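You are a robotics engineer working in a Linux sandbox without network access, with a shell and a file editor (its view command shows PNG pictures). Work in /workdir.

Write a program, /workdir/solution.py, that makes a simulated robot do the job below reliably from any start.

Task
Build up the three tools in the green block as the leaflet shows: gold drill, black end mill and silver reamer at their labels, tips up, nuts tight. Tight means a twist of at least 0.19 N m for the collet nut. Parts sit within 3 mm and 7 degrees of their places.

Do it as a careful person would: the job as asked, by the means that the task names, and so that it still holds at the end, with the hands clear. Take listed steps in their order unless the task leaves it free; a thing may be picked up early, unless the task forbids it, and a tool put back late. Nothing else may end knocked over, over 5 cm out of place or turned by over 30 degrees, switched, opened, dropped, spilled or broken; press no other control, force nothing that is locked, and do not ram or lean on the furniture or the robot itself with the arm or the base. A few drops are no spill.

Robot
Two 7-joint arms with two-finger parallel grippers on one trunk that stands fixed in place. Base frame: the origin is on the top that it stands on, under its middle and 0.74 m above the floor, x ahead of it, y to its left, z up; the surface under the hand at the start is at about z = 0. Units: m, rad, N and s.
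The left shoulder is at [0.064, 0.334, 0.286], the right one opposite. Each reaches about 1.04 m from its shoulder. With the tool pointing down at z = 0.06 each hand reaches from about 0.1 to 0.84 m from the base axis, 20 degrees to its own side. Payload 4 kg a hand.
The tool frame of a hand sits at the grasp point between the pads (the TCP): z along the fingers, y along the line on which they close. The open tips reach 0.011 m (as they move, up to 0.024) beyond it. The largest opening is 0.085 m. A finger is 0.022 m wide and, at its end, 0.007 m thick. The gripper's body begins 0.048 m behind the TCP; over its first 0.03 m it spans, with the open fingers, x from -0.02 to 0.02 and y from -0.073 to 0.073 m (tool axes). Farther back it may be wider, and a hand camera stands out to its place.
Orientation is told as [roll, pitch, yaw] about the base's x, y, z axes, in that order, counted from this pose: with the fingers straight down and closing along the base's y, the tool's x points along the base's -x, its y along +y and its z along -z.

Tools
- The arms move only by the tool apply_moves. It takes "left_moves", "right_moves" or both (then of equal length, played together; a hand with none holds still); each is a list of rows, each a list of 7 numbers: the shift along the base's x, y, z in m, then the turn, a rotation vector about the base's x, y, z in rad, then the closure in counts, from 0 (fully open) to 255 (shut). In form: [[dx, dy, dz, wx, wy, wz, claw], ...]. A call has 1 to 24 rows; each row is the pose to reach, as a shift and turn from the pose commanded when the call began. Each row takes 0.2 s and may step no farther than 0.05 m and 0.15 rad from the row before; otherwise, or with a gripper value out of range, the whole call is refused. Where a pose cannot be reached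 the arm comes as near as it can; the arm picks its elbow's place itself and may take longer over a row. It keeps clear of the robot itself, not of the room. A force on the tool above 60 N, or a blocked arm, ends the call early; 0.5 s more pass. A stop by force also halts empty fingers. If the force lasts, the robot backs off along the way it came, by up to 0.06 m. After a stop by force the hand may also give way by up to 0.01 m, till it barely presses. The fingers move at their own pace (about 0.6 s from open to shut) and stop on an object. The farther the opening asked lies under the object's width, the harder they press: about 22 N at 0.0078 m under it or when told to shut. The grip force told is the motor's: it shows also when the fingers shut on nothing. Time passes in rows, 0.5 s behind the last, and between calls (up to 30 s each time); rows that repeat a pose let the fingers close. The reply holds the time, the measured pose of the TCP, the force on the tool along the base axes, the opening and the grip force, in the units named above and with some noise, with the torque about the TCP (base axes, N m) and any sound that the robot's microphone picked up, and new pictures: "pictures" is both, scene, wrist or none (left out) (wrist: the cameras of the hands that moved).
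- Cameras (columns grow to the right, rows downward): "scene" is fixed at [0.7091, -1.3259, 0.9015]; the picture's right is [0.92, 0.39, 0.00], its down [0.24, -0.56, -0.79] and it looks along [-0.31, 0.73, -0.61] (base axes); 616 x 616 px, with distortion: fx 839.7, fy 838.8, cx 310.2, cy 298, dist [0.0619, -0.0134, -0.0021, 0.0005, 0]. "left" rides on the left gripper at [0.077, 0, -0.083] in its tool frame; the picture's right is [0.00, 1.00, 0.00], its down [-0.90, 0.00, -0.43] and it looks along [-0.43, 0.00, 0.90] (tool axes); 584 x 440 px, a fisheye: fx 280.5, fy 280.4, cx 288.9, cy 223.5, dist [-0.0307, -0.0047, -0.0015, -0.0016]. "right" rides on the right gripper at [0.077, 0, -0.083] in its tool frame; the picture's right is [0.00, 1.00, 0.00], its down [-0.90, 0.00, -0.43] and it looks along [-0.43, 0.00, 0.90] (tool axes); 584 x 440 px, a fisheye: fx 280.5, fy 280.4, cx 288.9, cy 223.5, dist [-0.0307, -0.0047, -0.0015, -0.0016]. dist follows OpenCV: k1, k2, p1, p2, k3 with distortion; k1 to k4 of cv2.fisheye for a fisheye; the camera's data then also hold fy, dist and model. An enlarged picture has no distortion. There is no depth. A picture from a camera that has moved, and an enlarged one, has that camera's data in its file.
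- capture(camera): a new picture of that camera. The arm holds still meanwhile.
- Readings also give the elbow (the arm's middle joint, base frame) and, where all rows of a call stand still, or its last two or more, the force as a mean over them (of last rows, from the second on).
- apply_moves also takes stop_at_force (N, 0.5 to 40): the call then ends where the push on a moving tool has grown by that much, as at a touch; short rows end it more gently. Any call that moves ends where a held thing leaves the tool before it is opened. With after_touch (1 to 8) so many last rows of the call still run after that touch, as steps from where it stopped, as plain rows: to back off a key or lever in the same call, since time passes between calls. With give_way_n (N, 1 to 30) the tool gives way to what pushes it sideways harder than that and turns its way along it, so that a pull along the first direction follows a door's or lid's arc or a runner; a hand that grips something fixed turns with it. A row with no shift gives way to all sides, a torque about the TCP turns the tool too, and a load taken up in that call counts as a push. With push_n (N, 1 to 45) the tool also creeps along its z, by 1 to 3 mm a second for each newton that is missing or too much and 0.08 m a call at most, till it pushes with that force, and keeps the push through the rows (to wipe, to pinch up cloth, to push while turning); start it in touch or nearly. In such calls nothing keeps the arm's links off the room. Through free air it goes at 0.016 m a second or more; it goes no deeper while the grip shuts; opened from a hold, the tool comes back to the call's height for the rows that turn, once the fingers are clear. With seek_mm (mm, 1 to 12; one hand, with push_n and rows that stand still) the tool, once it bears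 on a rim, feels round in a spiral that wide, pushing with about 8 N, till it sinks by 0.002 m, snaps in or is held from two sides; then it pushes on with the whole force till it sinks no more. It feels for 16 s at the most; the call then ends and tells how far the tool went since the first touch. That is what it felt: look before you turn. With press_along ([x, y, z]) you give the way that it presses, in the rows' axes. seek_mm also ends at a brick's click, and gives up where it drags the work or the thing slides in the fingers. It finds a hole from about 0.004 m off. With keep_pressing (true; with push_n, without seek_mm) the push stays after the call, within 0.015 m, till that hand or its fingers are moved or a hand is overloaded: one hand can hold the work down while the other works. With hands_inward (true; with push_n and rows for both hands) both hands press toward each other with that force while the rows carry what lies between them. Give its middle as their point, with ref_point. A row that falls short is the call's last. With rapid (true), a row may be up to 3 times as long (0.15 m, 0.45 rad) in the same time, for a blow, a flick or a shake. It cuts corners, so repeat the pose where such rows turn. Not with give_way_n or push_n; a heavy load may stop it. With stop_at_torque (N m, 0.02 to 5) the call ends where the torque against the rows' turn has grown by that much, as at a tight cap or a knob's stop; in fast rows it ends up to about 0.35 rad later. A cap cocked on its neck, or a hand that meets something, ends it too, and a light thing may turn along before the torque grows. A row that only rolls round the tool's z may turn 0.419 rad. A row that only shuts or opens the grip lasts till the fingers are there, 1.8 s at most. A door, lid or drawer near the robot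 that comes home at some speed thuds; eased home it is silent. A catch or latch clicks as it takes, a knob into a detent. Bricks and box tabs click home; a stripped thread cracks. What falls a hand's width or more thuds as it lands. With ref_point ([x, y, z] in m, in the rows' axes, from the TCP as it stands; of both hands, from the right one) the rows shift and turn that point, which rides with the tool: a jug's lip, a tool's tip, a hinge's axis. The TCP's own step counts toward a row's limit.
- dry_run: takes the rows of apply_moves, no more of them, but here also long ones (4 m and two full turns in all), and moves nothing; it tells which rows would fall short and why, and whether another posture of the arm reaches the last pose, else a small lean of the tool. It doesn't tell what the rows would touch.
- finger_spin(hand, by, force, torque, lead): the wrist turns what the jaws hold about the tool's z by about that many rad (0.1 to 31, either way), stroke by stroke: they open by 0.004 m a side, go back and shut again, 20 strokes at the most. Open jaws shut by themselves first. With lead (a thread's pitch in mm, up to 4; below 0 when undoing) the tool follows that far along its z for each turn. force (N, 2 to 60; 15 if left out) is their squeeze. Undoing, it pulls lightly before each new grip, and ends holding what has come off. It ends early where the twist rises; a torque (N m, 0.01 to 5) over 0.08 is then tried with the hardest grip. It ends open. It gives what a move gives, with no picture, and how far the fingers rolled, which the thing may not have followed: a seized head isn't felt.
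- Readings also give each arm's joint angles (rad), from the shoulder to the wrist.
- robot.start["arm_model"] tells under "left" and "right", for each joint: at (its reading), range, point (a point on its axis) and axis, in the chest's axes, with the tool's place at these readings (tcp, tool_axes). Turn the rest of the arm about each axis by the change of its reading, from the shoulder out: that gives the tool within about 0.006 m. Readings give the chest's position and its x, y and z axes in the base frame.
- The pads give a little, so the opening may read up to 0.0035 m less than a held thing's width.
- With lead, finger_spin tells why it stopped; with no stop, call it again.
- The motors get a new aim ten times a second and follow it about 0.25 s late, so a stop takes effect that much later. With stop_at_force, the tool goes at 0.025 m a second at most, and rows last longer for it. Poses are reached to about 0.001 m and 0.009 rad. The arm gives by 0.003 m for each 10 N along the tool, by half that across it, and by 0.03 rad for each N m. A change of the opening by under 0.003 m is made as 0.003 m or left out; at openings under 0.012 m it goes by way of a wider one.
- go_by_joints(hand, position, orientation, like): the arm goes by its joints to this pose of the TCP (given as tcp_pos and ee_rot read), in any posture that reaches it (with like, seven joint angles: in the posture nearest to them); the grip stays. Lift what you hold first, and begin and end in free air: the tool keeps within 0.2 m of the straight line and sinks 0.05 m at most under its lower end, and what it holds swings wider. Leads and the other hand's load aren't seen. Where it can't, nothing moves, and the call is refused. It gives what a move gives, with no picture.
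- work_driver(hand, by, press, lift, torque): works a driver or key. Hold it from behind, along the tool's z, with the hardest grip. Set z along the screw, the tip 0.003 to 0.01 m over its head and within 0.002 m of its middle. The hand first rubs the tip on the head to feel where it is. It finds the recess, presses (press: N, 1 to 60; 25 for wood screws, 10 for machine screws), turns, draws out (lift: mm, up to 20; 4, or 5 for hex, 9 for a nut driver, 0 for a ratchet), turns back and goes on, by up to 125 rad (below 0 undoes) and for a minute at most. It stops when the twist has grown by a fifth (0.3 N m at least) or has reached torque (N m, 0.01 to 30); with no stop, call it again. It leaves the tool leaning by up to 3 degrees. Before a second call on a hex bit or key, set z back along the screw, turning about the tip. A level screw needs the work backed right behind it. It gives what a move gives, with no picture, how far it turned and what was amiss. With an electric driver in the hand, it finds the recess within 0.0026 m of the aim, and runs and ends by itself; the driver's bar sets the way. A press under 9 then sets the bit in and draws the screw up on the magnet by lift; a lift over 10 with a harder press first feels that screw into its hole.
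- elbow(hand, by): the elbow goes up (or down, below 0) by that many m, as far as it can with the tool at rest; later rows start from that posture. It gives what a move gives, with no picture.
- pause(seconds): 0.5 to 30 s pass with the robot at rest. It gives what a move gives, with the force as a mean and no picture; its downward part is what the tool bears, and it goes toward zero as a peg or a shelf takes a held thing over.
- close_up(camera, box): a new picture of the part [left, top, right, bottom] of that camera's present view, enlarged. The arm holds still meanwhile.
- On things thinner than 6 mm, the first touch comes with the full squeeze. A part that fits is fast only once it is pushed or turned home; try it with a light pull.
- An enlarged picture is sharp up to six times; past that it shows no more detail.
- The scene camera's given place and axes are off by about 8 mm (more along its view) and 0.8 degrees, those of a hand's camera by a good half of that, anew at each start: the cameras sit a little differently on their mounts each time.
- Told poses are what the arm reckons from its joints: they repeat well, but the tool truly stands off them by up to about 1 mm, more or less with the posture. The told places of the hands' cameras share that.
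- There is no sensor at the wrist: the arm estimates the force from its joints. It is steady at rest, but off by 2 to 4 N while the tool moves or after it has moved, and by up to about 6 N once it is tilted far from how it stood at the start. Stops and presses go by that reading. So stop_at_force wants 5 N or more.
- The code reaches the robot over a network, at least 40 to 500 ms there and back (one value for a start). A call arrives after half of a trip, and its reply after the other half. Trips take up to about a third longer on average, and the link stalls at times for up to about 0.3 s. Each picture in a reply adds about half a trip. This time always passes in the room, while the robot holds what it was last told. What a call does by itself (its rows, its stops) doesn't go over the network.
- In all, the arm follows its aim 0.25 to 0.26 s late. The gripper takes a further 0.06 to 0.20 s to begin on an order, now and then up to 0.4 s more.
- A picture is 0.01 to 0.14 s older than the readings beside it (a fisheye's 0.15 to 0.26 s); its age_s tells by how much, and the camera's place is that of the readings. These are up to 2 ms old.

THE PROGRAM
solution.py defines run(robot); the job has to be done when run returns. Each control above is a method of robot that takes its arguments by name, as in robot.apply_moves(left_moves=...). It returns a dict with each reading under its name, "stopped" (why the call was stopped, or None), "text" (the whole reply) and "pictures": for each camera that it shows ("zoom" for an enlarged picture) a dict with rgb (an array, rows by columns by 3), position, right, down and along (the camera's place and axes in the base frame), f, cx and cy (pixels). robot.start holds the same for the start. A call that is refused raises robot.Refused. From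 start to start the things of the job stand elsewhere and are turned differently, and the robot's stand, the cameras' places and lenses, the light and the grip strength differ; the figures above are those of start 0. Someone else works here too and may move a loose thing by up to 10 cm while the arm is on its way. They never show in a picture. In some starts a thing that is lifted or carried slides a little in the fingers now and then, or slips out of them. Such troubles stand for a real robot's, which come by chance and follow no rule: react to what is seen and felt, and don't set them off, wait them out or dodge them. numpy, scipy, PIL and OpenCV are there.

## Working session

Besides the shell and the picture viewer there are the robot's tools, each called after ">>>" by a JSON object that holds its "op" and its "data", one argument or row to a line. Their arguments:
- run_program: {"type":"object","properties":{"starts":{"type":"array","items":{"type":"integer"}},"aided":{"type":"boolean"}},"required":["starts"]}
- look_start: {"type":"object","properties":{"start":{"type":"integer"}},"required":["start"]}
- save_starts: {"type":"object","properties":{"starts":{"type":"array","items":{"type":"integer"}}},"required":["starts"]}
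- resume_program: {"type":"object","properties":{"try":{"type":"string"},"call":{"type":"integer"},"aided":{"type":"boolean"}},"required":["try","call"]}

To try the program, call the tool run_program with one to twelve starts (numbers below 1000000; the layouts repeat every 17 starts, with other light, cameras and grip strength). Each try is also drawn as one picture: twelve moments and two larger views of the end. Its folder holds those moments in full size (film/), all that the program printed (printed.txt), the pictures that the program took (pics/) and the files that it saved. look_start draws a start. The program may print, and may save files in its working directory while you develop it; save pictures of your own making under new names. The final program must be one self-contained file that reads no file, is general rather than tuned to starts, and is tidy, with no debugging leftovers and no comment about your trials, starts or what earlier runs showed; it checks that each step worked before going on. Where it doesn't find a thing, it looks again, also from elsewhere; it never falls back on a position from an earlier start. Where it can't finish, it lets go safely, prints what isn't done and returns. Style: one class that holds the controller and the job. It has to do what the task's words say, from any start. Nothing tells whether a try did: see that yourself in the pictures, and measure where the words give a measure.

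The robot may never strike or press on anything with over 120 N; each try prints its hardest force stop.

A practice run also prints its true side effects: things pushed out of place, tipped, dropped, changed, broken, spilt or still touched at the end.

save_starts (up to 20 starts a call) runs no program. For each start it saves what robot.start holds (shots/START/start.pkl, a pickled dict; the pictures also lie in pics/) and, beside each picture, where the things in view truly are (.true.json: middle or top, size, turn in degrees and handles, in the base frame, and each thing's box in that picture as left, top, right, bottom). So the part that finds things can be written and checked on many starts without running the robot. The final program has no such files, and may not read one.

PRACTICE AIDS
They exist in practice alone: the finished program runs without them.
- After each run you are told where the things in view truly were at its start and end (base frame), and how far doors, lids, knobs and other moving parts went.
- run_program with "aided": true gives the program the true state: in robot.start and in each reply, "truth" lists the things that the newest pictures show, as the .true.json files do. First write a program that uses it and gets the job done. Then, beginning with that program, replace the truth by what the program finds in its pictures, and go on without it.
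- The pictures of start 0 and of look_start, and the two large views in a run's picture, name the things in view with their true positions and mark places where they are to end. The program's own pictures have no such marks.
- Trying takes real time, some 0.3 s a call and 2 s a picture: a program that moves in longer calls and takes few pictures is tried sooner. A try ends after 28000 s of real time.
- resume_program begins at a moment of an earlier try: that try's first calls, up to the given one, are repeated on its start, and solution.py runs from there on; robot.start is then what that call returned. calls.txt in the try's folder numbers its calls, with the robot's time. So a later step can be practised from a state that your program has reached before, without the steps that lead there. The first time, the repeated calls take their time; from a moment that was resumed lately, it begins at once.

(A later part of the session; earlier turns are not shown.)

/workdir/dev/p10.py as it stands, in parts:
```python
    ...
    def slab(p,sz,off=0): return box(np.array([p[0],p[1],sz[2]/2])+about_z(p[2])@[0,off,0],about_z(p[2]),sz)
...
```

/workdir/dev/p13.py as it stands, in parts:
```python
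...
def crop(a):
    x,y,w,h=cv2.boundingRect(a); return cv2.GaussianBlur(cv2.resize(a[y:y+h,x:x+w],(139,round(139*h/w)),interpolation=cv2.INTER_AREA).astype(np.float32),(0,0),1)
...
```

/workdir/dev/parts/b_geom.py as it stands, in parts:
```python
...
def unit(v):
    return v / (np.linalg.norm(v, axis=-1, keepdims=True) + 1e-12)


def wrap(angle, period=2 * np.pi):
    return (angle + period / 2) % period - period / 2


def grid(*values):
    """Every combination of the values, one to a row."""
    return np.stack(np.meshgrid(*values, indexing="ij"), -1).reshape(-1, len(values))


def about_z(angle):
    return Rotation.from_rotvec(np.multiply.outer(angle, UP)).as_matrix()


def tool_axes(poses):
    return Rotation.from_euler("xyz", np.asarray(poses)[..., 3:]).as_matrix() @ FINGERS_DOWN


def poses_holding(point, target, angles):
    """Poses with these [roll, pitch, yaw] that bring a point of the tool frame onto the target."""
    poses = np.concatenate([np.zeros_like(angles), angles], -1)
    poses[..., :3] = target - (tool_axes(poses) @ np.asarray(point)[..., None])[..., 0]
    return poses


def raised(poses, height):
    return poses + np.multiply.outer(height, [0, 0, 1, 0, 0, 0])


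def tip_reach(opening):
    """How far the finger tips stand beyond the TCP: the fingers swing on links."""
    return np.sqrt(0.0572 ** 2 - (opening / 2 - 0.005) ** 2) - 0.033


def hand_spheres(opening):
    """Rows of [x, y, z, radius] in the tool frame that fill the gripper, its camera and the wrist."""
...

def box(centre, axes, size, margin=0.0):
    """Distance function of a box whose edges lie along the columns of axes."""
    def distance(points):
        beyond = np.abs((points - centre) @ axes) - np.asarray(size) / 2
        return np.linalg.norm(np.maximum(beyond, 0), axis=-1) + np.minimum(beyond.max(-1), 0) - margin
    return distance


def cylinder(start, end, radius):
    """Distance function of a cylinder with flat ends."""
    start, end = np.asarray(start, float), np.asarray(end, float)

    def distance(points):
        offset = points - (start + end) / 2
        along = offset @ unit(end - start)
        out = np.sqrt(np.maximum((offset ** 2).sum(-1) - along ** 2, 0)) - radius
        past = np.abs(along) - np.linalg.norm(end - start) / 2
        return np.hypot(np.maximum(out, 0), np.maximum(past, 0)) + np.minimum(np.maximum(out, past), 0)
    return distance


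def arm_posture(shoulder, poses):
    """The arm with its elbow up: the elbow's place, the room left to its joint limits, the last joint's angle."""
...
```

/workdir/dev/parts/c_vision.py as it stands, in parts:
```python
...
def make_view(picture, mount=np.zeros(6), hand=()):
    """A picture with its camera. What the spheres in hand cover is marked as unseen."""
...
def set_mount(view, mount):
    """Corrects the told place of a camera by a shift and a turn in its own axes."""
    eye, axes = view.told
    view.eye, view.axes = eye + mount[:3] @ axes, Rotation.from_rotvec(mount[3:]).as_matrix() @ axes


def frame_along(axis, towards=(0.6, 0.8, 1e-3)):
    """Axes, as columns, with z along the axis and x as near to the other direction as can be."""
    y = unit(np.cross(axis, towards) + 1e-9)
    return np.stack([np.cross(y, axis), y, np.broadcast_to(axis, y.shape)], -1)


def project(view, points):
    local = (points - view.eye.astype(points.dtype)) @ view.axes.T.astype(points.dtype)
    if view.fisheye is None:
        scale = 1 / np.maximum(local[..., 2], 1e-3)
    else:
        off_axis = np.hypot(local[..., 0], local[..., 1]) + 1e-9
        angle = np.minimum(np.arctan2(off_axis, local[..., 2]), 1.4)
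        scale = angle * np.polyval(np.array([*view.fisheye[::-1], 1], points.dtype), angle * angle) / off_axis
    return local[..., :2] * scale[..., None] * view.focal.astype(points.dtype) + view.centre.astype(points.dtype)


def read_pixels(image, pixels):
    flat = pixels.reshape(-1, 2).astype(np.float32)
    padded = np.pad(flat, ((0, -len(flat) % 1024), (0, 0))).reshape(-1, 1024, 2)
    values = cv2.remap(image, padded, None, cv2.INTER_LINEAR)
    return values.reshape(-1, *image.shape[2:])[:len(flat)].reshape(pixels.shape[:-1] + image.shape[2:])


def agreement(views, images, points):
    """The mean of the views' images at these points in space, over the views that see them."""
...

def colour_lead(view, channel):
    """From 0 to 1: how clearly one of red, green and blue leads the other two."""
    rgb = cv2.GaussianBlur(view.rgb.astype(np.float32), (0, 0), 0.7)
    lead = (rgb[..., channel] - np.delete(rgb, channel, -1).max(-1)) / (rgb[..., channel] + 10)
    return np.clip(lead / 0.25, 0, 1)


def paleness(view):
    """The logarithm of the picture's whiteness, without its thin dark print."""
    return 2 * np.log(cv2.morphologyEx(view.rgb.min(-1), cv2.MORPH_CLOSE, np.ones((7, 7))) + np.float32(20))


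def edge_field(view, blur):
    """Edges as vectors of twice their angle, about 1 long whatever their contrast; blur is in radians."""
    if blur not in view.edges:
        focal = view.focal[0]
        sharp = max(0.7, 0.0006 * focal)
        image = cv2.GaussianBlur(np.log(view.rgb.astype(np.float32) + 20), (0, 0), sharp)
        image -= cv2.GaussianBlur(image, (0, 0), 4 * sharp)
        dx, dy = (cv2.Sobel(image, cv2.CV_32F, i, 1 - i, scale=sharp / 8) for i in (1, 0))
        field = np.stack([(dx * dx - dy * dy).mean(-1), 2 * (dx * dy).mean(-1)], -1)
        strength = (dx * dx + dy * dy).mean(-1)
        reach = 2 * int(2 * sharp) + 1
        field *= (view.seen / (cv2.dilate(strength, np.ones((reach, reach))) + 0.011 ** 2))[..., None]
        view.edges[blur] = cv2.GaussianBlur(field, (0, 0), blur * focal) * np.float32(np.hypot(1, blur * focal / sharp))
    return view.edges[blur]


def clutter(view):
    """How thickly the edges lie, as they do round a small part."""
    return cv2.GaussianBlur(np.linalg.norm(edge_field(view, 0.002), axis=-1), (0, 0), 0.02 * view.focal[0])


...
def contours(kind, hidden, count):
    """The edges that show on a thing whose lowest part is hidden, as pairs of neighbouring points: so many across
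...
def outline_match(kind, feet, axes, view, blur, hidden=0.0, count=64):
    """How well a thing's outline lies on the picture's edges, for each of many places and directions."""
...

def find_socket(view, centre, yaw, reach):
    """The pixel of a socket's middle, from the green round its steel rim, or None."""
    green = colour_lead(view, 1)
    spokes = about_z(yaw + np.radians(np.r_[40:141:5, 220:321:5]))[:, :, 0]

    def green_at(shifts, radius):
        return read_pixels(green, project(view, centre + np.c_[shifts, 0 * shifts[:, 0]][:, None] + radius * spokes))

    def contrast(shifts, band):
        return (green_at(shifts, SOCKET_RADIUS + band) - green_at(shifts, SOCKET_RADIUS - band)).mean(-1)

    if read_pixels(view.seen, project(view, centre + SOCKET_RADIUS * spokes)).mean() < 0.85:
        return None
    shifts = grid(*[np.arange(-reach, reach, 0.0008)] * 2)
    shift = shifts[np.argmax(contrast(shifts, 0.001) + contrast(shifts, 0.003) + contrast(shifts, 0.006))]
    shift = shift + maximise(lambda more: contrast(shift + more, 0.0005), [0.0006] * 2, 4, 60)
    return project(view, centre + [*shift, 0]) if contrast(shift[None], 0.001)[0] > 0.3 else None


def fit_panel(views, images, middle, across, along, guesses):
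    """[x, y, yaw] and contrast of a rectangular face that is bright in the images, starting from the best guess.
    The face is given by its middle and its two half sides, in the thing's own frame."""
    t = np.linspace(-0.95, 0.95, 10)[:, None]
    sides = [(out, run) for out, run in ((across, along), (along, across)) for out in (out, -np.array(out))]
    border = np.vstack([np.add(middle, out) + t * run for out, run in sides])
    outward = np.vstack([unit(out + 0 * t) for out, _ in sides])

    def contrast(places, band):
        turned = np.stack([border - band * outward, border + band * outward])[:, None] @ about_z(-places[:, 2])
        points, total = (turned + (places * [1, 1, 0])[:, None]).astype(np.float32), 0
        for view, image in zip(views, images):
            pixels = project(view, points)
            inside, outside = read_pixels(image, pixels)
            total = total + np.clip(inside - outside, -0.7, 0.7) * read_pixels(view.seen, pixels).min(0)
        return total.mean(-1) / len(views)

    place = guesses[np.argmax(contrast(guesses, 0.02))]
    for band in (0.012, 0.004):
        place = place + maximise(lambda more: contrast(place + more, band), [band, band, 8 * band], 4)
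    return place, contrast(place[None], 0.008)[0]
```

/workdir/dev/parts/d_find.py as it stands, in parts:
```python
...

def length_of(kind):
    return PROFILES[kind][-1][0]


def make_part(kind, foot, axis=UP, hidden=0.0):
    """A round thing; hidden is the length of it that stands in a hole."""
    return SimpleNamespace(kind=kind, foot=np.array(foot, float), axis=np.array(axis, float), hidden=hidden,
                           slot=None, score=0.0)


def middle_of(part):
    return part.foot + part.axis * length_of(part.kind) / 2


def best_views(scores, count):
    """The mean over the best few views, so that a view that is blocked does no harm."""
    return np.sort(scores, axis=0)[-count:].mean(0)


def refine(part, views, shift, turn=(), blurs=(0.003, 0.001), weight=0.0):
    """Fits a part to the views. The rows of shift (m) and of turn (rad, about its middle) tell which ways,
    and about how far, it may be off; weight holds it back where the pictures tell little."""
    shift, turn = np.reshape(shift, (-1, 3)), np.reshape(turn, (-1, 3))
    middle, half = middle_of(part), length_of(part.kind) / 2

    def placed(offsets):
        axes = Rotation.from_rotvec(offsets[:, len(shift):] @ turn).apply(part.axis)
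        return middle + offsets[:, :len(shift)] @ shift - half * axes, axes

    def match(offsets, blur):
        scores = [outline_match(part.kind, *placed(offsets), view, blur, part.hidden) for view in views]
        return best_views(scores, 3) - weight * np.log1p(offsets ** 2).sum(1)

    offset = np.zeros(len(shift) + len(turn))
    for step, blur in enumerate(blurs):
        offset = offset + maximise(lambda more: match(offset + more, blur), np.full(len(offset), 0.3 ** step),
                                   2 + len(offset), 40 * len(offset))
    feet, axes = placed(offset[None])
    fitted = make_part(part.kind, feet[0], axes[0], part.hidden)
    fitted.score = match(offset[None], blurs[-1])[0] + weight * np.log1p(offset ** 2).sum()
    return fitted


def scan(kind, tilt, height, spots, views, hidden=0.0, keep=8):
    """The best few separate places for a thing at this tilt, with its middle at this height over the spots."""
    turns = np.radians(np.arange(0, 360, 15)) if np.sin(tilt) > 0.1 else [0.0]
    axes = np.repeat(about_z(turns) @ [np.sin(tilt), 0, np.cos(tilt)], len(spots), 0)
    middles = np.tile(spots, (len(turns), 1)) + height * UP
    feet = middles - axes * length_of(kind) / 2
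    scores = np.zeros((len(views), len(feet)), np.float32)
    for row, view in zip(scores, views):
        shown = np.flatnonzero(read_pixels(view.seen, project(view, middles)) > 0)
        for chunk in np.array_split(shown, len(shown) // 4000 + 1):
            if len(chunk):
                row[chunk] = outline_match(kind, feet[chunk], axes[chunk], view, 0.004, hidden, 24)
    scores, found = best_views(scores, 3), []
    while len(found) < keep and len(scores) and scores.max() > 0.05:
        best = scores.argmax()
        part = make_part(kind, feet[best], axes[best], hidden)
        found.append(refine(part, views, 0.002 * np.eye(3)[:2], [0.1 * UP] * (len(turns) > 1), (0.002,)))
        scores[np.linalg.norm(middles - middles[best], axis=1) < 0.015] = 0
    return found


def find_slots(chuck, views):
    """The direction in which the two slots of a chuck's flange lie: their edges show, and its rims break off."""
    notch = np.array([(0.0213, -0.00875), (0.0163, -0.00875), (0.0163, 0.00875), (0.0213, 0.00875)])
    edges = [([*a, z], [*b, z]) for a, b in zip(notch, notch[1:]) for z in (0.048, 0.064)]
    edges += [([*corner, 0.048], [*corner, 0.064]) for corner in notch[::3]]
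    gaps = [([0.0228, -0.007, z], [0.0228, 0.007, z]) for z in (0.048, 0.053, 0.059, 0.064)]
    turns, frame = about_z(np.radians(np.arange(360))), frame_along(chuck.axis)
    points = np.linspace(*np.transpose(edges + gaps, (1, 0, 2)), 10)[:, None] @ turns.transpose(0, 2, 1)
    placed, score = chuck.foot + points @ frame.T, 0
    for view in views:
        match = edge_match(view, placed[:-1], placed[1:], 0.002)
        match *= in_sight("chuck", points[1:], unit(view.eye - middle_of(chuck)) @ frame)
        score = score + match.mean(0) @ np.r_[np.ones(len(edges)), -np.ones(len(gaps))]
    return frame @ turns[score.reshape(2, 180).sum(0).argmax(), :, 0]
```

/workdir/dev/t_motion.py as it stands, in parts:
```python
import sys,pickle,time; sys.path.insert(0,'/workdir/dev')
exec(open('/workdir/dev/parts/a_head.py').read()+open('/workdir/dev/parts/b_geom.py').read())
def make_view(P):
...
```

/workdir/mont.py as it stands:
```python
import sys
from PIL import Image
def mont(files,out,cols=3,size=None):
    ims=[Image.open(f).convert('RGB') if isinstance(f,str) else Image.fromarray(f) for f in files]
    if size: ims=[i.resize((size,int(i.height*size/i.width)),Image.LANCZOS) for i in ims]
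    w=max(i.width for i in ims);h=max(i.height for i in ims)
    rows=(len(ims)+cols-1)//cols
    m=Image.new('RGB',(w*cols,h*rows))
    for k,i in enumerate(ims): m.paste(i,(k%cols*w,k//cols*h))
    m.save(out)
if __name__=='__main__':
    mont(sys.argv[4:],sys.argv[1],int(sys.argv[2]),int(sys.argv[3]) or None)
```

```bash
cd /workdir/dev; cat > parts/a_head.py <<'E'
"""Builds up a drill, an end mill and a reamer in the green block: chucks, then collets, then cutters, then nuts.

The hand camera surveys the bench and is calibrated on the block's sockets. Parts are found by fitting their
outlines to the pictures. Each part is looked at before it is taken, in the hand, and once it is in its place.
"""
from copy import copy
from functools import lru_cache
from itertools import islice, permutations
from types import SimpleNamespace

import cv2
import numpy as np
from PIL import Image, ImageDraw, ImageFont
from scipy.optimize import least_squares
from scipy.spatial.transform import Rotation

UP = np.array([0.0, 0.0, 1.0])

# The robot. A pose is [x, y, z, roll, pitch, yaw], as the robot tells it.
FINGERS_DOWN = np.diag([-1.0, 1.0, -1.0])
SHOULDERS = {"left": np.array([0.06, 0.33, 0.286]), "right": np.array([0.06, -0.33, 0.286])}
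UPPER_ARM, FOREARM, WRIST_TO_TCP = 0.421, 0.3145, 0.3095
FULL_OPENING, METRES_PER_COUNT = 0.0853, 0.000336
PALM_DEPTH = 0.048
CAMERA_PLACE = np.array([0.077, 0.0, -0.083])
CLEAR_SIGHT = np.array([-0.259, 0.0, 0.966])  # from the camera, past the finger tips
TRAVEL_HEIGHT = 0.115  # above every part that stands on the bench
PLAY = 0.011  # by how much the fingers open wider than a part

# The fixtures. The block's x runs along its row of sockets, with the labels on the side of -y.
BLOCK, PLATE = (0.268, 0.072, 0.063), (0.29, 0.122, 0.008)
PARTS_STAND, CHUCK_STAND = (0.176, 0.204, 0.024), (0.076, 0.23, 0.056)
LEAFLET = (0.42, 0.138, 0.265)
SOCKET_PITCH, SOCKET_RADIUS, KEY_HEIGHT = 0.095, 0.0172, 0.008
LABEL_HEIGHT = 0.040
LABELS = {"drill": "T0 TWIST DRILL", "mill": "T0 END MILL", "reamer": "T0 REAMER"}
CUTTER_HOLE = 0.018
THREAD_PITCH, THREAD_LENGTH, TIGHT = 0.0015, 0.006, 0.19

# Where the survey looks from: x and y in the block's frame, x away from the arm, and the turn of the wrist.
STATIONS = [(0.42, 0.02, -110), (0.25, -0.12, -130), (0.1, 0.08, -50), (0.02, -0.02, 20), (-0.12, 0.08, 70),
            (-0.28, -0.06, 110), (-0.33, 0.1, 40)]

# The parts, all round.
#   profile: (height, radius) from the foot up and over the top face
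#   rests:   (tilt, height of the middle) of the ways it can rest on a flat top
#   grip:    the height on it that the pads take; depths: how far behind the finger tips that may lie
#   seat:    the height of its foot when it is in place; rim: the top of what it is set into
KINDS = {
    "chuck": SimpleNamespace(
        profile=[(0, 0.009), (0.048, 0.0159), (0.048, 0.023), (0.064, 0.023), (0.064, 0.015), (0.084, 0.015),
                 (0.084, 0.016), (0.098, 0.016), (0.098, 0.0125)],
        rests=[(0, 0.049), (1.274, 0.0218), (1.571, 0.023)], grip=0.091, depths=(0.02, 0.012, 0.006),
        seat=0.014, rim=0.061),
    "collet": SimpleNamespace(
        profile=[(0, 0.009), (0.027, 0.0125), (0.0305, 0.0125), (0.0305, 0.0087), (0.035, 0.0087), (0.035, 0.0055)],
        rests=[(0, 0.0175), (1.44, 0.0111)], grip=0.0285, depths=(0.008, 0.005, 0.002), seat=0.088, rim=0.112),
    "nut": SimpleNamespace(
        profile=[(0, 0.021), (0.022, 0.021), (0.022, 0.0098)],
        rests=[(0, 0.011)], grip=0.014, depths=(0.011, 0.007, 0.003), seat=0.108, rim=0.078),
    **{name: SimpleNamespace(
        profile=[(0, 0.005), (length, 0.005)],
        rests=[(0, length / 2 - CUTTER_HOLE)], grip=0.056, depths=(0.01, 0.004), seat=0.088, rim=0.123)
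       for name, length in (("drill", 0.076), ("mill", 0.070), ("reamer", 0.080))},
}
E
python - <<'E'
p='parts/b_geom.py'; s=open(p).read()
s=s.replace('''def tool_axes(poses):''','''def frame_along(axis, towards=(0.6, 0.8, 1e-3)):
    """Axes, as columns, with z along the axis and x as near to the other direction as can be."""
    y = unit(np.cross(axis, towards) + 1e-9)
    return np.stack([np.cross(y, axis), y, np.broadcast_to(axis, y.shape)], -1)


def on_bench(place, points):
    """Takes points from the frame of a fixture that stands at [x, y, yaw] into the base frame."""
    return np.asarray(points) @ about_z(place[2]).T + place * [1, 1, 0]


def tool_axes(poses):''')
s=s.replace('''def box(centre''','''def sphere_centres(spheres, poses):
    return poses[..., None, :3] + spheres[:, :3] @ np.swapaxes(tool_axes(poses), -1, -2)


def lowest(spheres, poses):
    return (sphere_centres(spheres, poses)[..., 2] - spheres[:, 3]).min(-1)


def box(centre''')
s=s.replace("def box(centre, axes, size, margin=0.0):","def box(centre, axes, size):").replace("np.minimum(beyond.max(-1), 0) - margin","np.minimum(beyond.max(-1), 0)")
s=s.replace('''def cylinder(start''','''def slab(place, size):
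    """Distance function of a box that stands on the bench at [x, y, yaw]."""
    return box(on_bench(place, size[2] / 2 * UP), about_z(place[2]), size)


def slope(place, width):
    """Distance function of the leaning leaflet, with its front edge at [x, y, yaw], and of what is behind it."""
    face = np.array(LEAFLET) * [0, 1, 1]
    axes = frame_along(unit(face), (1, 0, 0))
    return box(on_bench(place, face / 2 + 0.1 * axes[:, 1]), about_z(place[2]) @ axes,
               [width, 0.21, np.linalg.norm(face) + 0.01])


def cylinder(start''')
s+='''

def to_polar(shoulder, pose, ahead):
    """A pose as [reach, bearing, z, roll, pitch, heading] round the arm's base. Straight lines in these numbers
    keep off the base and leave the wrist within its range."""
    offset = pose[:2] - shoulder[:2]
    bearing = ahead + wrap(np.arctan2(offset[1], offset[0]) - ahead)
    heading = np.pi + arm_posture(shoulder, pose)[2]
    return np.r_[np.hypot(*offset), bearing, pose[2:5], heading + wrap(pose[5] - bearing - heading)]


def path_through(shoulder, corners, split):
    """The poses along straight lines between polar corners, this many to each row of a move."""
    legs = []
    for start, end in zip(corners, corners[1:]):
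        reach, bearing, height, roll, pitch, heading = end - start
        shift = np.linalg.norm([reach, max(start[0], end[0]) * bearing, height])
        turn = np.hypot(abs(roll) + abs(bearing + heading), pitch)
        legs.append(np.linspace(start, end, split * int(max(shift / 0.04, turn / 0.14) + 1) + 1)[1:])
    reach, bearing, height, roll, pitch, heading = np.vstack(legs).T
    return np.c_[shoulder[0] + reach * np.cos(bearing), shoulder[1] + reach * np.sin(bearing), height,
                 roll, pitch, bearing + heading]
'''
open(p,'w').write(s)

p='parts/c_vision.py'; s=open(p).read()
s=s.replace(s[s.index("def frame_along"):s.index("def project")],"")
s=s.replace("PROFILES[kind][-1][0]","length_of(kind)").replace("PROFILES[kind]","KINDS[kind].profile")
s=s.replace('''    """Edges as vectors of twice their angle, about 1 long whatever their contrast; blur is in radians."""''','''    """Sharp edges as vectors of twice their angle, about 1 long whatever their contrast; blur is in radians."""''')
s=s.replace('''def colour_lead''','''def carving(views, images, points):
    """Like agreement, but over the three views that give least, so that what is only in line with a thing fades."""
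    values = [np.where(read_pixels(view.seen, pixels) > 0.99, read_pixels(image, pixels), np.nan)
              for view, image in zip(views, images) for pixels in [project(view, points)]]
    return np.nansum(np.sort(values, axis=0)[:3], axis=0) / 3


def colour_lead''')
s=s.replace('''def find_socket(''','''def find_block(views, level):
    """The block's [x, y, yaw], roughly, from the largest green patch; None if there is none."""
    points = grid(np.arange(-0.2, 0.9, 0.004), np.arange(-0.8, 0.8, 0.004), [BLOCK[2]]).reshape(275, 400, 3)
    green = np.uint8(agreement(views, [colour_lead(view, 1) for view in views], points) > level)
    green = cv2.morphologyEx(cv2.morphologyEx(green, cv2.MORPH_OPEN, np.ones((2, 2))), cv2.MORPH_CLOSE, np.ones((5, 5)))
    count, labels, stats, _ = cv2.connectedComponentsWithStats(green)
    if count < 2 or stats[1:, 4].max() < 300:
        return None
    centre, size, angle = cv2.minAreaRect(np.float32(points[labels == 1 + stats[1:, 4].argmax()][:, :2]))
    yaw = np.radians(angle + 90 * (size[0] < size[1]))
    outward = centre - SHOULDERS["left" if centre[1] > 0 else "right"][:2]
    return np.array([*centre, yaw + np.pi * (about_z(yaw)[:2, 1] @ outward < 0)])


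def sockets_of(block):
    return on_bench(block, [[step * SOCKET_PITCH, 0, BLOCK[2]] for step in (-1, 0, 1)])


def find_socket(''')
s=s.replace('''def fit_panel(''','''def calibrate(views, block, mount):
    """The block's [x, y, yaw] and the camera's mount that bring the sockets together in all views."""
    values = np.r_[block, mount]

    def misfit(values):
        sockets, errors = sockets_of(values[:3]), []
        for view, index, pixel in sightings:
            set_mount(view, values[3:])
            errors += [*(project(view, sockets[index]) - pixel) / view.focal * 300]
        return np.r_[errors, values[3:6] * 30, values[6:] * 15]

    for reach in (0.018, 0.004):
        sightings = [(view, index, pixel) for view in views for index, socket in enumerate(sockets_of(values[:3]))
                     if (pixel := find_socket(view, socket, values[2], reach)) is not None]
        if len(sightings) < 6:
            raise RuntimeError("the block's sockets can't be made out")
        values = least_squares(misfit, values, loss="cauchy", f_scale=reach * 100, x_scale=0.001).x
        for view in views:
            set_mount(view, values[3:])
    return values[:3], values[3:]


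def fit_panel(''')
s+='''

def read_label(view, block, x):
    """How well each of the labels' words matches the print on the block's side at this x."""
    heights, alongs = grid(np.linspace(0.012, -0.012, 49), np.linspace(-0.043, 0.043, 173)).T
    points = on_bench(block, np.c_[x + alongs, 0 * alongs - BLOCK[1] / 2, LABEL_HEIGHT + heights])
    grey = cv2.GaussianBlur(view.rgb.mean(-1).astype(np.float32), (0, 0), 1)
    ink = cv2.morphologyEx(read_pixels(grey, project(view, points)).reshape(49, 173), cv2.MORPH_BLACKHAT, np.ones((9, 9)))
    matches = []
    for words in LABELS.values():
        sheet = Image.new("L", (900, 120))
        ImageDraw.Draw(sheet).text((10, 10), words, 255, ImageFont.load_default(70), stroke_width=2)
        sheet = sheet.crop(sheet.getbbox())
        sheet = np.float32(sheet.resize((139, round(139 * sheet.height / sheet.width)), Image.LANCZOS))
        matches.append(cv2.matchTemplate(ink, cv2.GaussianBlur(sheet, (0, 0), 1), cv2.TM_CCOEFF_NORMED).max())
    return np.array(matches)


def best_pairing(scores):
    """For each row, a column of its own, so that the scores add up to the most."""
    return max(permutations(range(len(scores))), key=lambda columns: scores[range(len(scores)), columns].sum())
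'''
open(p,'w').write(s)

p='parts/d_find.py'; s=open(p).read()
s=s.replace("PROFILES[kind][-1][0]","KINDS[kind].profile[-1][0]")
old=s[s.index("def make_part"):s.index("def middle_of")]
s=s.replace(old,'''def width_of(kind):
    """The width between the pads that hold it."""
    return 2 * np.interp(KINDS[kind].grip, *np.transpose(KINDS[kind].profile))


def make_part(kind, foot, axis=UP, hidden=0.0):
    """A round thing; hidden is the length of it that stands in a hole, slot the direction of a chuck's slots."""
    return SimpleNamespace(kind=kind, foot=np.array(foot, float), axis=np.array(axis, float), hidden=hidden,
                           slot=frame_along(axis)[:, 0], score=0.0, view=None)


def moved(part, turn, shift):
    part = copy(part)
    part.foot, part.axis, part.slot = turn @ part.foot + shift, turn @ part.axis, turn @ part.slot
    return part


''')
s=s.replace('''def best_views''','''def grip_of(part):
    return part.foot + part.axis * KINDS[part.kind].grip


def shape_of(part):
    """Distance functions of the cylinders that a part is made of."""
    profile = KINDS[part.kind].profile
    return [cylinder(part.foot + low * part.axis, part.foot + high * part.axis, max(lower, upper))
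            for (low, lower), (high, upper) in zip(profile, profile[1:]) if high > low]


def spheres_of(part):
    """Rows of [x, y, z, radius] that cover a part's surface."""
    ring = about_z(np.radians(np.arange(0, 360, 60)))[:, :, 0] @ frame_along(part.axis).T
    points = [part.foot + height * part.axis + (radius - 0.003) * ring for height, radius in KINDS[part.kind].profile]
    points = np.vstack([*points, np.linspace(part.foot, grip_of(part), 5)])
    return np.c_[points, np.full(len(points), 0.005)]


def best_views''')
s=s.replace('''    fitted = make_part(part.kind, feet[0], axes[0], part.hidden)
''','''    fitted = copy(part)
    fitted.foot, fitted.axis, fitted.slot = feet[0], axes[0], frame_along(axes[0], part.slot)[:, 0]
''')
old=s[s.index("def scan("):s.index("def find_slots")]
s=s.replace(old,'''def scan(kind, rest, spots, views, keep):
    """The best few separate places, over the spots, for a thing that rests in this way."""
    tilt, height = rest
    hidden = 0.0 if tilt else round(max(length_of(kind) / 2 - height, 0), 3)
    turns = np.radians(np.arange(0, 360, 15)) if tilt else [0.0]
    axes = np.repeat(about_z(turns) @ [np.sin(tilt), 0, np.cos(tilt)], len(spots), 0)
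    middles = np.tile(spots, (len(turns), 1)) + height * UP
    feet = middles - axes * length_of(kind) / 2
    scores = np.zeros((len(views), len(feet)), np.float32)
    for row, view in zip(scores, views):
        shown = np.flatnonzero(read_pixels(view.seen, project(view, middles)) > 0)
        for first in range(0, len(shown), 4000):
            chunk = shown[first:first + 4000]
            row[chunk] = outline_match(kind, feet[chunk], axes[chunk], view, 0.004, hidden, 24)
    scores, found = best_views(scores, 3), []
    while len(found) < keep and scores.max(initial=0) > 0.05:
        best = scores.argmax()
        part = make_part(kind, feet[best], axes[best], hidden)
        found.append(refine(part, views, 0.002 * np.eye(3)[:2], [0.1 * UP] * bool(tilt), (0.002,)))
        scores[(np.linalg.norm(middles - middles[best], axis=1) < 0.012) & (axes @ axes[best] > 0)] = 0
    return found


def settle(part, views):
    """Fits a part closely to the views, leaving it as it rests."""
    return refine(part, views, 0.001 * np.eye(3)[:2], [0.03 * UP] * bool(part.axis[2] < 0.9), (0.002, 0.001))


def fit_in_hand(part, view, axes):
    """Where a held part really is: it may have slid between the pads, or swung about the line that joins them."""
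    x, z, swing = grid(np.arange(-4, 5) * 0.002, np.arange(-4, 11) * 0.002, np.radians(np.arange(-100, 101, 5))).T
    turns = Rotation.from_rotvec(np.outer(swing, axes[:, 1]))
    feet = grip_of(part) + np.c_[x, 0 * x, z] @ axes.T + turns.apply(part.foot - grip_of(part))
    doubt = 0.02 * np.log1p(np.c_[x / 0.002, z / 0.002, swing / 0.05] ** 2).sum(1)
    scores = outline_match(part.kind, feet, turns.apply(part.axis), view, 0.005, 0.0, 32) - doubt
    fits = []
    for index in {scores.argmax(), doubt.argmin()}:
        turn = turns[index].as_matrix()
        guess = moved(part, turn, feet[index] - turn @ part.foot)
        fit = refine(guess, [view], axes.T * [[0.001], [0.0005], [0.0007]], axes.T[:2] * 0.01, weight=0.015)
        fits.append((fit.score - doubt[index] / 2, index, fit))
    return max(fits)[-1]


def colour_of(cutter):
    """How much a cutter looks like the gold drill, the black end mill and the silver reamer."""
    view = cutter.view
    across = unit(np.cross(cutter.axis, view.eye - cutter.foot))
    heights, sides = grid(np.linspace(0.022, 0.068, 24), [-1, 1]).T
    points = cutter.foot + np.outer(heights, cutter.axis)
    body, beside = (np.median(read_pixels(view.rgb, project(view, points + np.outer(sides * out, across))), 0) + 5
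                    for out in (0.002, 0.012))
    return {"drill": 2 * np.log(body[0] / body[2]), "mill": np.log(beside.sum() / body.sum()), "reamer": 0.0}


''')
open(p,'w').write(s)
E
cat > parts/e_job.py <<'E'


class ToolBuilder:
    """Drives the arm that is nearer to the block, and builds the three tools with it.
    A step that does not work raises RuntimeError; the robot then backs off, looks again and repeats it."""

    def __init__(self, robot):
        self.robot, self.readings = robot, dict(robot.start)
        self.hand = self.shoulder = self.camera = self.block = None
        self.opening = FULL_OPENING
        self.mount = np.zeros(6)
        self.fixtures, self.tops = [], []
        self.sockets = [SimpleNamespace(x=step * SOCKET_PITCH, cutter=None, stack=[], unseated=None, tight=False)
                        for step in (0, -1, 1)]
        self.loose, self.stock_known = [], False
        self.held = self.taken_from = None

    # ------------------------------------------------------------ moving

    def call(self, control, **arguments):
        reply = getattr(self.robot, control)(**arguments)
        self.readings.update(reply)
        return reply

    def reading(self, name, hand=None):
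        return np.array(self.readings[f"{hand or self.hand}_{name}"])

    def pose(self):
        return np.r_[self.reading("tcp_pos"), self.reading("ee_rot")]

    def rows(self, path):
        pose = self.pose()
        turns = Rotation.from_matrix(tool_axes(path) @ tool_axes(pose).T).as_rotvec()
        claw = round(float(np.clip((FULL_OPENING - self.opening) / METRES_PER_COUNT, 0, 255)))
        return {f"{self.hand}_moves": [[*row, claw] for row in np.c_[path[:, :3] - pose[:3], turns].tolist()]}

    def follow(self, path, **options):
        """Moves along the poses; tells whether the move was stopped on the way."""
        while len(path):
            count = (np.cumsum(np.abs(wrap(np.diff(path[:24, 5], prepend=self.pose()[5])))) < 3).sum()
            stopped = self.call("apply_moves", **self.rows(path[:count]), **options)["stopped"]
            if self.held and self.reading("gripper_width") < width_of(self.held.kind) - 0.005:
                kind, self.held, self.stock_known = self.held.kind, None, False
                raise RuntimeError(f"the {kind} has slipped out of the fingers")
            if stopped:
                return True
            path = path[count:]
        return False

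    def line_to(self, goal, step=0.03):
        """The poses along a straight line from here."""
        pose = self.pose()
        change = np.r_[goal[:3] - pose[:3], wrap(goal[3:] - pose[3:])]
        count = int(max(np.linalg.norm(change[:3]) / step, np.abs(change[3:]).sum() / 0.14)) + 1
        return np.linspace(pose, pose + change, count + 1)[1:]

    def move(self, path):
        """Goes along the poses through free air and comes to rest."""
        if self.follow(np.vstack([path, path[-1], path[-1]])) or np.linalg.norm(self.pose()[:3] - path[-1, :3]) > 0.005:
            raise RuntimeError("the arm did not get where it should")

    def lower(self, goal):
        """Goes down to the goal, the last of the way slowly; tells whether it touched something."""
        pose = self.pose()
        slow = min(0.032, (pose[2] - goal[2]) * 2 / 3)
        heights = np.r_[np.linspace(pose[2] - goal[2], slow, 9)[1:], np.linspace(slow, 0, 17)[1:]]
        return self.follow(raised(goal, heights), stop_at_force=7)

    def grip(self, opening):
        self.opening = opening
        self.follow(np.tile(self.pose(), (2, 1)))

    def spheres(self):
        """The hand as it is now, with what it holds."""
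        if self.held:
            return np.vstack([hand_spheres(width_of(self.held.kind)), spheres_of(self.held)])
        return hand_spheres(self.opening)

    def obstacles(self, ignore=()):
        parts = self.loose + [part for socket in self.sockets for part in [*socket.stack, socket.unseated] if part]
        return self.fixtures + [piece for part in parts if not any(part is other for other in ignore)
                                for piece in shape_of(part)]

    def clearance(self, poses, spheres, ignore=(), floor=0.0):
        """How far the spheres keep from everything at each pose; below 0 also where the arm can't take the pose."""
        elbows, room, _ = arm_posture(self.shoulder, poses)
        points, upper_arm = sphere_centres(spheres, poses), (elbows - self.shoulder)[:, None]
        share = np.clip(((points - self.shoulder) * upper_arm).sum(-1) / UPPER_ARM ** 2, 0, 1)[..., None]
        gaps = np.minimum(np.linalg.norm(points - self.shoulder - share * upper_arm, axis=-1) - 0.058,
                          points[..., 2] - floor)
        for distance in self.obstacles(ignore):
            gaps = np.minimum(gaps, distance(points))
        return np.minimum((gaps - spheres[:, 3]).min(-1), np.where(room < 0, room, 1))

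    def clearance_above(self, poses, rises, spheres, ignore):
        """The least clearance on the way straight up from each pose."""
        gaps = np.ones(len(poses))
        for share in (0, 1, 0.5, 0.25, 0.75, 0.1):
            free = gaps > 0
            if free.any():
                gaps[free] = np.minimum(gaps[free], self.clearance(raised(poses, share * rises)[free], spheres, ignore))
        return gaps

    def routes(self, goal):
        """Free paths to the goal: the direct one if it will do, then ever wider detours."""
        pose, spheres, random = self.pose(), self.spheres(), np.random.default_rng(0)
        ends = np.array([to_polar(self.shoulder, end, self.block[2] + np.pi / 2) for end in (pose, goal)])
        first, last = self.clearance(np.array([pose, goal]), spheres, floor=TRAVEL_HEIGHT - 0.015) - 0.002
        for attempt in range(150):
            shares = np.sort(random.uniform(-0.3, 1.3, (2, 1)).clip(0, 1), axis=0)
            detour = random.normal([0.03, 0, 0.06, 0, 0, 0], [0.06, 0, 0.05, 0, 0.2, 0.6]) * (0.4 + attempt / 75)
            vias = ends[0] + shares * (ends[1] - ends[0]) + detour
            path = path_through(self.shoulder, [ends[0], *vias[:2 * bool(attempt)], ends[1]], 3)
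            gone = np.cumsum(np.linalg.norm(np.diff(path[:, :3], axis=0, prepend=[pose[:3]]), axis=1))
            needed = np.minimum(0.012, np.minimum(first + 0.1 * gone, last + 0.1 * (gone[-1] - gone)))
            if (self.clearance(path, spheres, floor=TRAVEL_HEIGHT - 0.015) > needed).all():
                yield path[2::3]

    def reaches(self, path):
        """Asks the robot whether it can take these poses, if need be with its elbow raised."""
        if "every row" in self.robot.dry_run(**self.rows(path))["text"]:
            return True
        self.call("elbow", hand=self.hand, by=0.2)
        return "every row" in self.robot.dry_run(**self.rows(path))["text"]

    def travel(self, goal, onward=()):
        """Goes to the goal if there is a way there and on through the further poses; tells whether it did."""
        for path in islice(self.routes(goal), 2):
            if self.reaches(np.vstack([path[::-(len(path) // 16 + 1)][::-1], *onward])):
                self.move(path)
                return True
        return False

    def back_off(self):
        """Lifts the hand clear of the work; an empty hand first opens a little."""
        if not self.held:
            self.grip(min(max(self.opening, self.reading("gripper_width") + PLAY / 2), FULL_OPENING))
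        pose = self.pose()
        heights = np.arange(0, 0.175 - lowest(self.spheres(), pose), 0.01)
        if len(heights):
            gaps = self.clearance(raised(pose, heights), self.spheres(), floor=TRAVEL_HEIGHT - 0.015)
            self.follow(self.line_to(raised(pose, heights[np.argmax(np.minimum(gaps, 0.012))])))

    # ------------------------------------------------------------ seeing

    def view_of(self, picture):
        spheres = hand_spheres(self.reading("gripper_width"))
        return make_view(picture, self.mount, np.c_[sphere_centres(spheres, self.pose()), spheres[:, 3]])

    def pixel_of(self, point):
        """Where a point shows in the hand camera now, and how far it is from it."""
        local = (point - self.pose()[:3]) @ tool_axes(self.pose())
        return project(self.camera, local), np.linalg.norm(local - self.camera.eye)

    def close_up(self, point, radius):
        pixel, distance = self.pixel_of(point)
        half = np.clip(radius / distance * self.camera.focal[0], 49, 200)
        corner = np.clip(pixel - half, 0, np.array(self.camera.seen.shape[::-1]) - 2 * half)
        reply = self.robot.close_up(camera=self.hand, box=[int(edge) for edge in [*corner, *corner + 2 * half]])
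        return self.view_of(reply["pictures"]["zoom"])

    def go_to_view(self, point, distances, cost_of, floor=TRAVEL_HEIGHT):
        """Brings the camera to a clear view of the point. cost_of rates the directions to it and the wrist's turns."""
        choices = grid(distances, np.radians(np.arange(-20, 51, 10)), np.radians(np.arange(0, 360, 15)))
        poses = poses_holding(CAMERA_PLACE + choices[:, :1] * CLEAR_SIGHT, point, choices * [0, 1, 1])
        sights, (_, room, twists) = -tool_axes(poses) @ CLEAR_SIGHT, arm_posture(self.shoulder, poses)
        rays = point + np.linspace(0.03, 0.18, 11)[:, None, None] * sights
        hidden = np.min([distance(rays).min(0) for distance in self.obstacles()], axis=0)
        costs = cost_of(sights, twists) + 4 * choices[:, 0] - 50 * np.minimum(hidden, 0.02) - 5 * np.minimum(room, 0.04)
        order = np.flatnonzero(room > 0)[np.argsort(costs[room > 0])]
        free = (pose for first in range(0, len(order), 60) for batch in [poses[order[first:first + 60]]]
                for pose in batch[self.clearance(batch, self.spheres(), floor=floor - 0.01) > 0.01])
        return any(self.travel(pose) for pose in islice(free, 0, 15, 3))

    def look_at(self, point, radius, side=None, earlier=()):
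        """A close-up of the point: from this side or else from nearby, and from elsewhere than the earlier views."""
        twist = arm_posture(self.shoulder, self.pose())[2]

        def cost_of(sights, twists):
            askew = np.abs(np.arccos(sights[:, 2]) - 0.4) if side is None else np.linalg.norm(sights - side, axis=1)
            repeated = sum(np.maximum(0.4 - np.linalg.norm(sights - unit(view.eye - point), axis=1), 0) for view in earlier)
            return 2 * askew + 5 * repeated + 0.15 * np.abs(twists - twist)

        if not self.go_to_view(point, [0.18, 0.22, 0.26, 0.31], cost_of):
            raise RuntimeError("the camera can't be brought to look there")
        return self.close_up(point, radius)

    def choose_hand(self):
        """Finds the block roughly, if need be by turning the hand cameras about, and takes the arm next to it."""
        pictures = list(self.robot.start["pictures"].values())
        for turn in (1.0, -2.0, 1.0, None):
            self.block = find_block([make_view(picture) for picture in pictures], 0.25)
            if self.block is not None or turn is None:
                break
            rows = [[0, 0, 0, 0, 0, turn * step / 8, 0] for step in range(1, 9)]
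            pictures = list(self.call("apply_moves", left_moves=rows, right_moves=rows, pictures="both")["pictures"].values())
        if self.block is None:
            raise RuntimeError("the green block is not in sight")
        self.hand = "left" if self.block[1] > 0 else "right"
        self.shoulder = SHOULDERS[self.hand]
        self.camera = make_view(self.robot.capture(camera=self.hand)["pictures"][self.hand])
        (eye, axes), pose = self.camera.told, self.pose()
        self.camera.told = (eye - pose[:3]) @ tool_axes(pose), axes @ tool_axes(pose)
        set_mount(self.camera, self.mount)
        self.fixtures = self.robot_shapes() + [slope(np.r_[on_bench(self.block, [0, 0.13, 0])[:2], self.block[2]], 0.9)]

    def robot_shapes(self):
        """The post, the base of this arm, and the other arm, which stays where it is."""
        other = "left" if self.hand == "right" else "right"
        tcp, elbow = self.reading("tcp_pos", other), self.reading("elbow", other)
        wrist = tcp - WRIST_TO_TCP * tool_axes(np.r_[tcp, self.reading("ee_rot", other)])[:, 2]
        return [cylinder(0 * UP, 0.12 * UP, 0.055), box([-0.025, 0, 0.1], np.eye(3), [0.19, 0.09, 0.04]),
                cylinder(0.1 * UP, [-0.14, 0, 0.78], 0.035), cylinder(self.shoulder * [1, 1, 0], self.shoulder + 0.05 * UP, 0.055),
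                cylinder(*(tcp + np.outer([-0.07, 1.15], wrist - tcp)), 0.1), cylinder(wrist, elbow, 0.07)]

    def survey(self, shift):
        """Wide views from all over the bench, and close-ups of the sockets while the camera is not yet calibrated."""
        side = np.sign(about_z(self.block[2])[:2, 0] @ (self.block - self.shoulder)[:2])
        wide, close = [], []
        self.opening = FULL_OPENING
        for x, y, turn in STATIONS:
            point = on_bench(self.block, [side * x + shift[0], y + shift[1], 0])
            if self.go_to_view(point, [0.35, 0.39, 0.43], lambda sights, twists: (
                    3 * np.arccos(sights[:, 2].clip(-1, 1)) + np.abs(twists - side * np.radians(turn))), 0.16):
                wide.append(self.view_of(self.robot.capture(camera=self.hand)["pictures"][self.hand]))
                for socket in sockets_of(self.block) * (not self.mount.any()):
                    pixel, distance = self.pixel_of(socket)
                    if socket.any() and distance < 0.38 and np.linalg.norm(pixel - self.camera.centre + [0, 40]) < 150:
                        close.append(self.close_up(socket, 0.06))
        if len(wide) < 3:
            raise RuntimeError("the bench can't be surveyed")
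        return wide, close

    def map_fixtures(self, views):
        """Finds the two blue stands and the leaflet."""
        def guesses(xs, ys, yaws):
            places = grid(xs, ys, np.radians(yaws))
            return on_bench(self.block, places) + self.block[2] * UP

        blue, places = [colour_lead(view, 2) for view in views], []
        for length, width, height in (PARTS_STAND, CHUCK_STAND):
            spots = guesses(np.arange(-0.6, 0.65, 0.02), np.arange(-0.3, 0.3, 0.02), [0])
            spots = spots[np.argsort(-agreement(views, blue, spots * [1, 1, 0] + height * UP))[:160]]
            fits = [fit_panel(views, blue, height * UP, [length / 2, 0, 0], [0, width / 2, 0],
                              np.vstack([spots + np.radians(first + turn) * UP for turn in range(0, 60, 15)]))
                    for first in (0, 60, 120)]
            places.append(max(fits, key=lambda fit: fit[1])[0])
        face = np.array(LEAFLET) * [0, 0.5, 0.5]
        leaflet, _ = fit_panel(views, [paleness(view) for view in views], face, [LEAFLET[0] / 2, 0, 0], face,
                               guesses(np.arange(-0.3, 0.3, 0.03), np.arange(0.08, 0.35, 0.02), np.arange(-20, 21, 8)))
        wall = np.r_[(leaflet + about_z(self.block[2]) @ [0, 0.35, 0])[:2], self.block[2]]
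        self.tops = [(self.block, PLATE), (places[0], PARTS_STAND)]
        self.fixtures = self.robot_shapes() + [slab(place, size) for place, size in self.tops] + [
            slab(self.block, BLOCK), slab(self.block, (2 * SOCKET_PITCH + 0.06, 0.016, BLOCK[2] + KEY_HEIGHT)),
            slab(places[1], CHUCK_STAND), slope(leaflet, LEAFLET[0] + 0.02), slab(wall, (3, 0.2, 2))]

    def read_labels(self):
        """Tells each socket which cutter belongs into it; returns the close-ups."""
        side = about_z(self.block[2]) @ [0, -0.6, 0.8]
        scores, views = np.zeros((3, 3)), [[], [], []]
        for index in [1, 0, 2] * 3:
            if scores[index].max() < 0.45 and not (views[index] and (scores.max(1) > 0.45).sum() > 1):
                x = self.sockets[index].x
                views[index].append(self.look_at(on_bench(self.block, [x, -0.03, 0.055]), 0.06, side, views[index]))
                scores[index] = np.maximum(scores[index], read_label(views[index][-1], self.block, x))
        if (scores.max(1) > 0.4).sum() < 2:
            raise RuntimeError("the labels can't be read")
        for socket, column in zip(self.sockets, best_pairing(scores)):
            socket.cutter = list(LABELS)[column]
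        return sum(views, [])

    def spots_round(self, centre, length, width):
        """Points on the bench, the block's plate or the parts' stand where there is room for a part."""
        spots = grid(np.arange(-length / 2, length / 2, 0.003), np.arange(-width / 2, width / 2, 0.003), [0])
        spots = on_bench(np.r_[centre[:2], self.block[2]], spots)
        for place, size in self.tops:
            spots[slab(place, size)(spots + 0.001 * UP) < 0, 2] = size[2]
        for distance in self.obstacles():
            spots = spots[distance(spots + 0.012 * UP) > 0.006]
        return spots

    def missing(self):
        """The kinds of the parts whose place is not known, one entry for each part."""
        kinds = ["chuck"] * 3 + ["nut"] * 3 + list(LABELS) + ["collet"] * 3
        for part in self.loose + [part for socket in self.sockets for part in [*socket.stack, socket.unseated] if part]:
            kinds.remove(part.kind if part.kind in kinds else next(kind for kind in kinds if kind in LABELS))
        return kinds

    def leads(self, views):
        """Places that are worth a close look, as (kinds, point, reach): outlines of standing parts, then any clutter."""
        busy, weak = [clutter(view) for view in views], []
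        for kind in dict.fromkeys("drill" if kind in LABELS else kind for kind in self.missing()):
            rest, spots = KINDS[kind].rests[0], self.spots_round(self.block, 1.25, 0.6)
            spots = spots[spots[:, 2] == PARTS_STAND[2]] if kind in LABELS else spots
            spots = spots[np.argsort(-agreement(views, busy, spots + rest[1] * UP))[:15000]]
            for part in sorted(scan(kind, rest, spots, views, 8), key=lambda part: -part.score):
                if part.score > (0.18 if kind in LABELS else 0.3):
                    yield [kind], middle_of(part), 0.012
                else:
                    weak.append(part)
        weak.sort(key=lambda part: -part.score)
        spots = self.spots_round(self.block, 1.15, 0.54) + 0.015 * UP
        thickness = carving(views, busy, spots) - 10 * np.maximum(0.012 - np.min(
            [distance(spots) for distance in self.obstacles()], axis=0), 0)
        for index in range(8):
            spot = spots[thickness.argmax()]
            thickness[np.linalg.norm(spots - spot, axis=1) < 0.035] = 0
            yield list(KINDS), spot, 0.036
            yield from [([part.kind], middle_of(part), 0.012) for part in weak[index:index + 1]]

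    def inspect(self, kinds, point, reach):
        """Takes a close look for a part of these kinds near the point, and notes it down if it is there."""
        wanted = {"drill" if kind in LABELS else kind for kind in self.missing()}.intersection(kinds)
        if not wanted or min(distance(point) for distance in self.obstacles()) < 0.003:
            return
        views, spots = [], self.spots_round(point, 2 * reach, 2 * reach)
        for _ in range(2):
            views.append(self.look_at(point, 0.05 + reach, earlier=views))
            fits = [settle(part, views[-1:]) for kind in sorted(wanted) for rest in KINDS[kind].rests
                    for part in scan(kind, rest, spots, views[-1:], 3)]
            part = max(fits, key=lambda part: part.score, default=None)
            if part and part.score > (0.28 if part.kind in LABELS else 0.36):
                part.view = views[-1]
                if part.kind == "chuck":
                    part.slot = find_slots(part, [part.view])
                part.view.edges.clear()
                self.loose.append(part)
                return
            if not part or part.score < 0.2 and reach > 0.02:
                return

    def take_stock(self):
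        """Finds the fixtures and all parts that are not yet in the block, each time from somewhat other places."""
        self.loose = []
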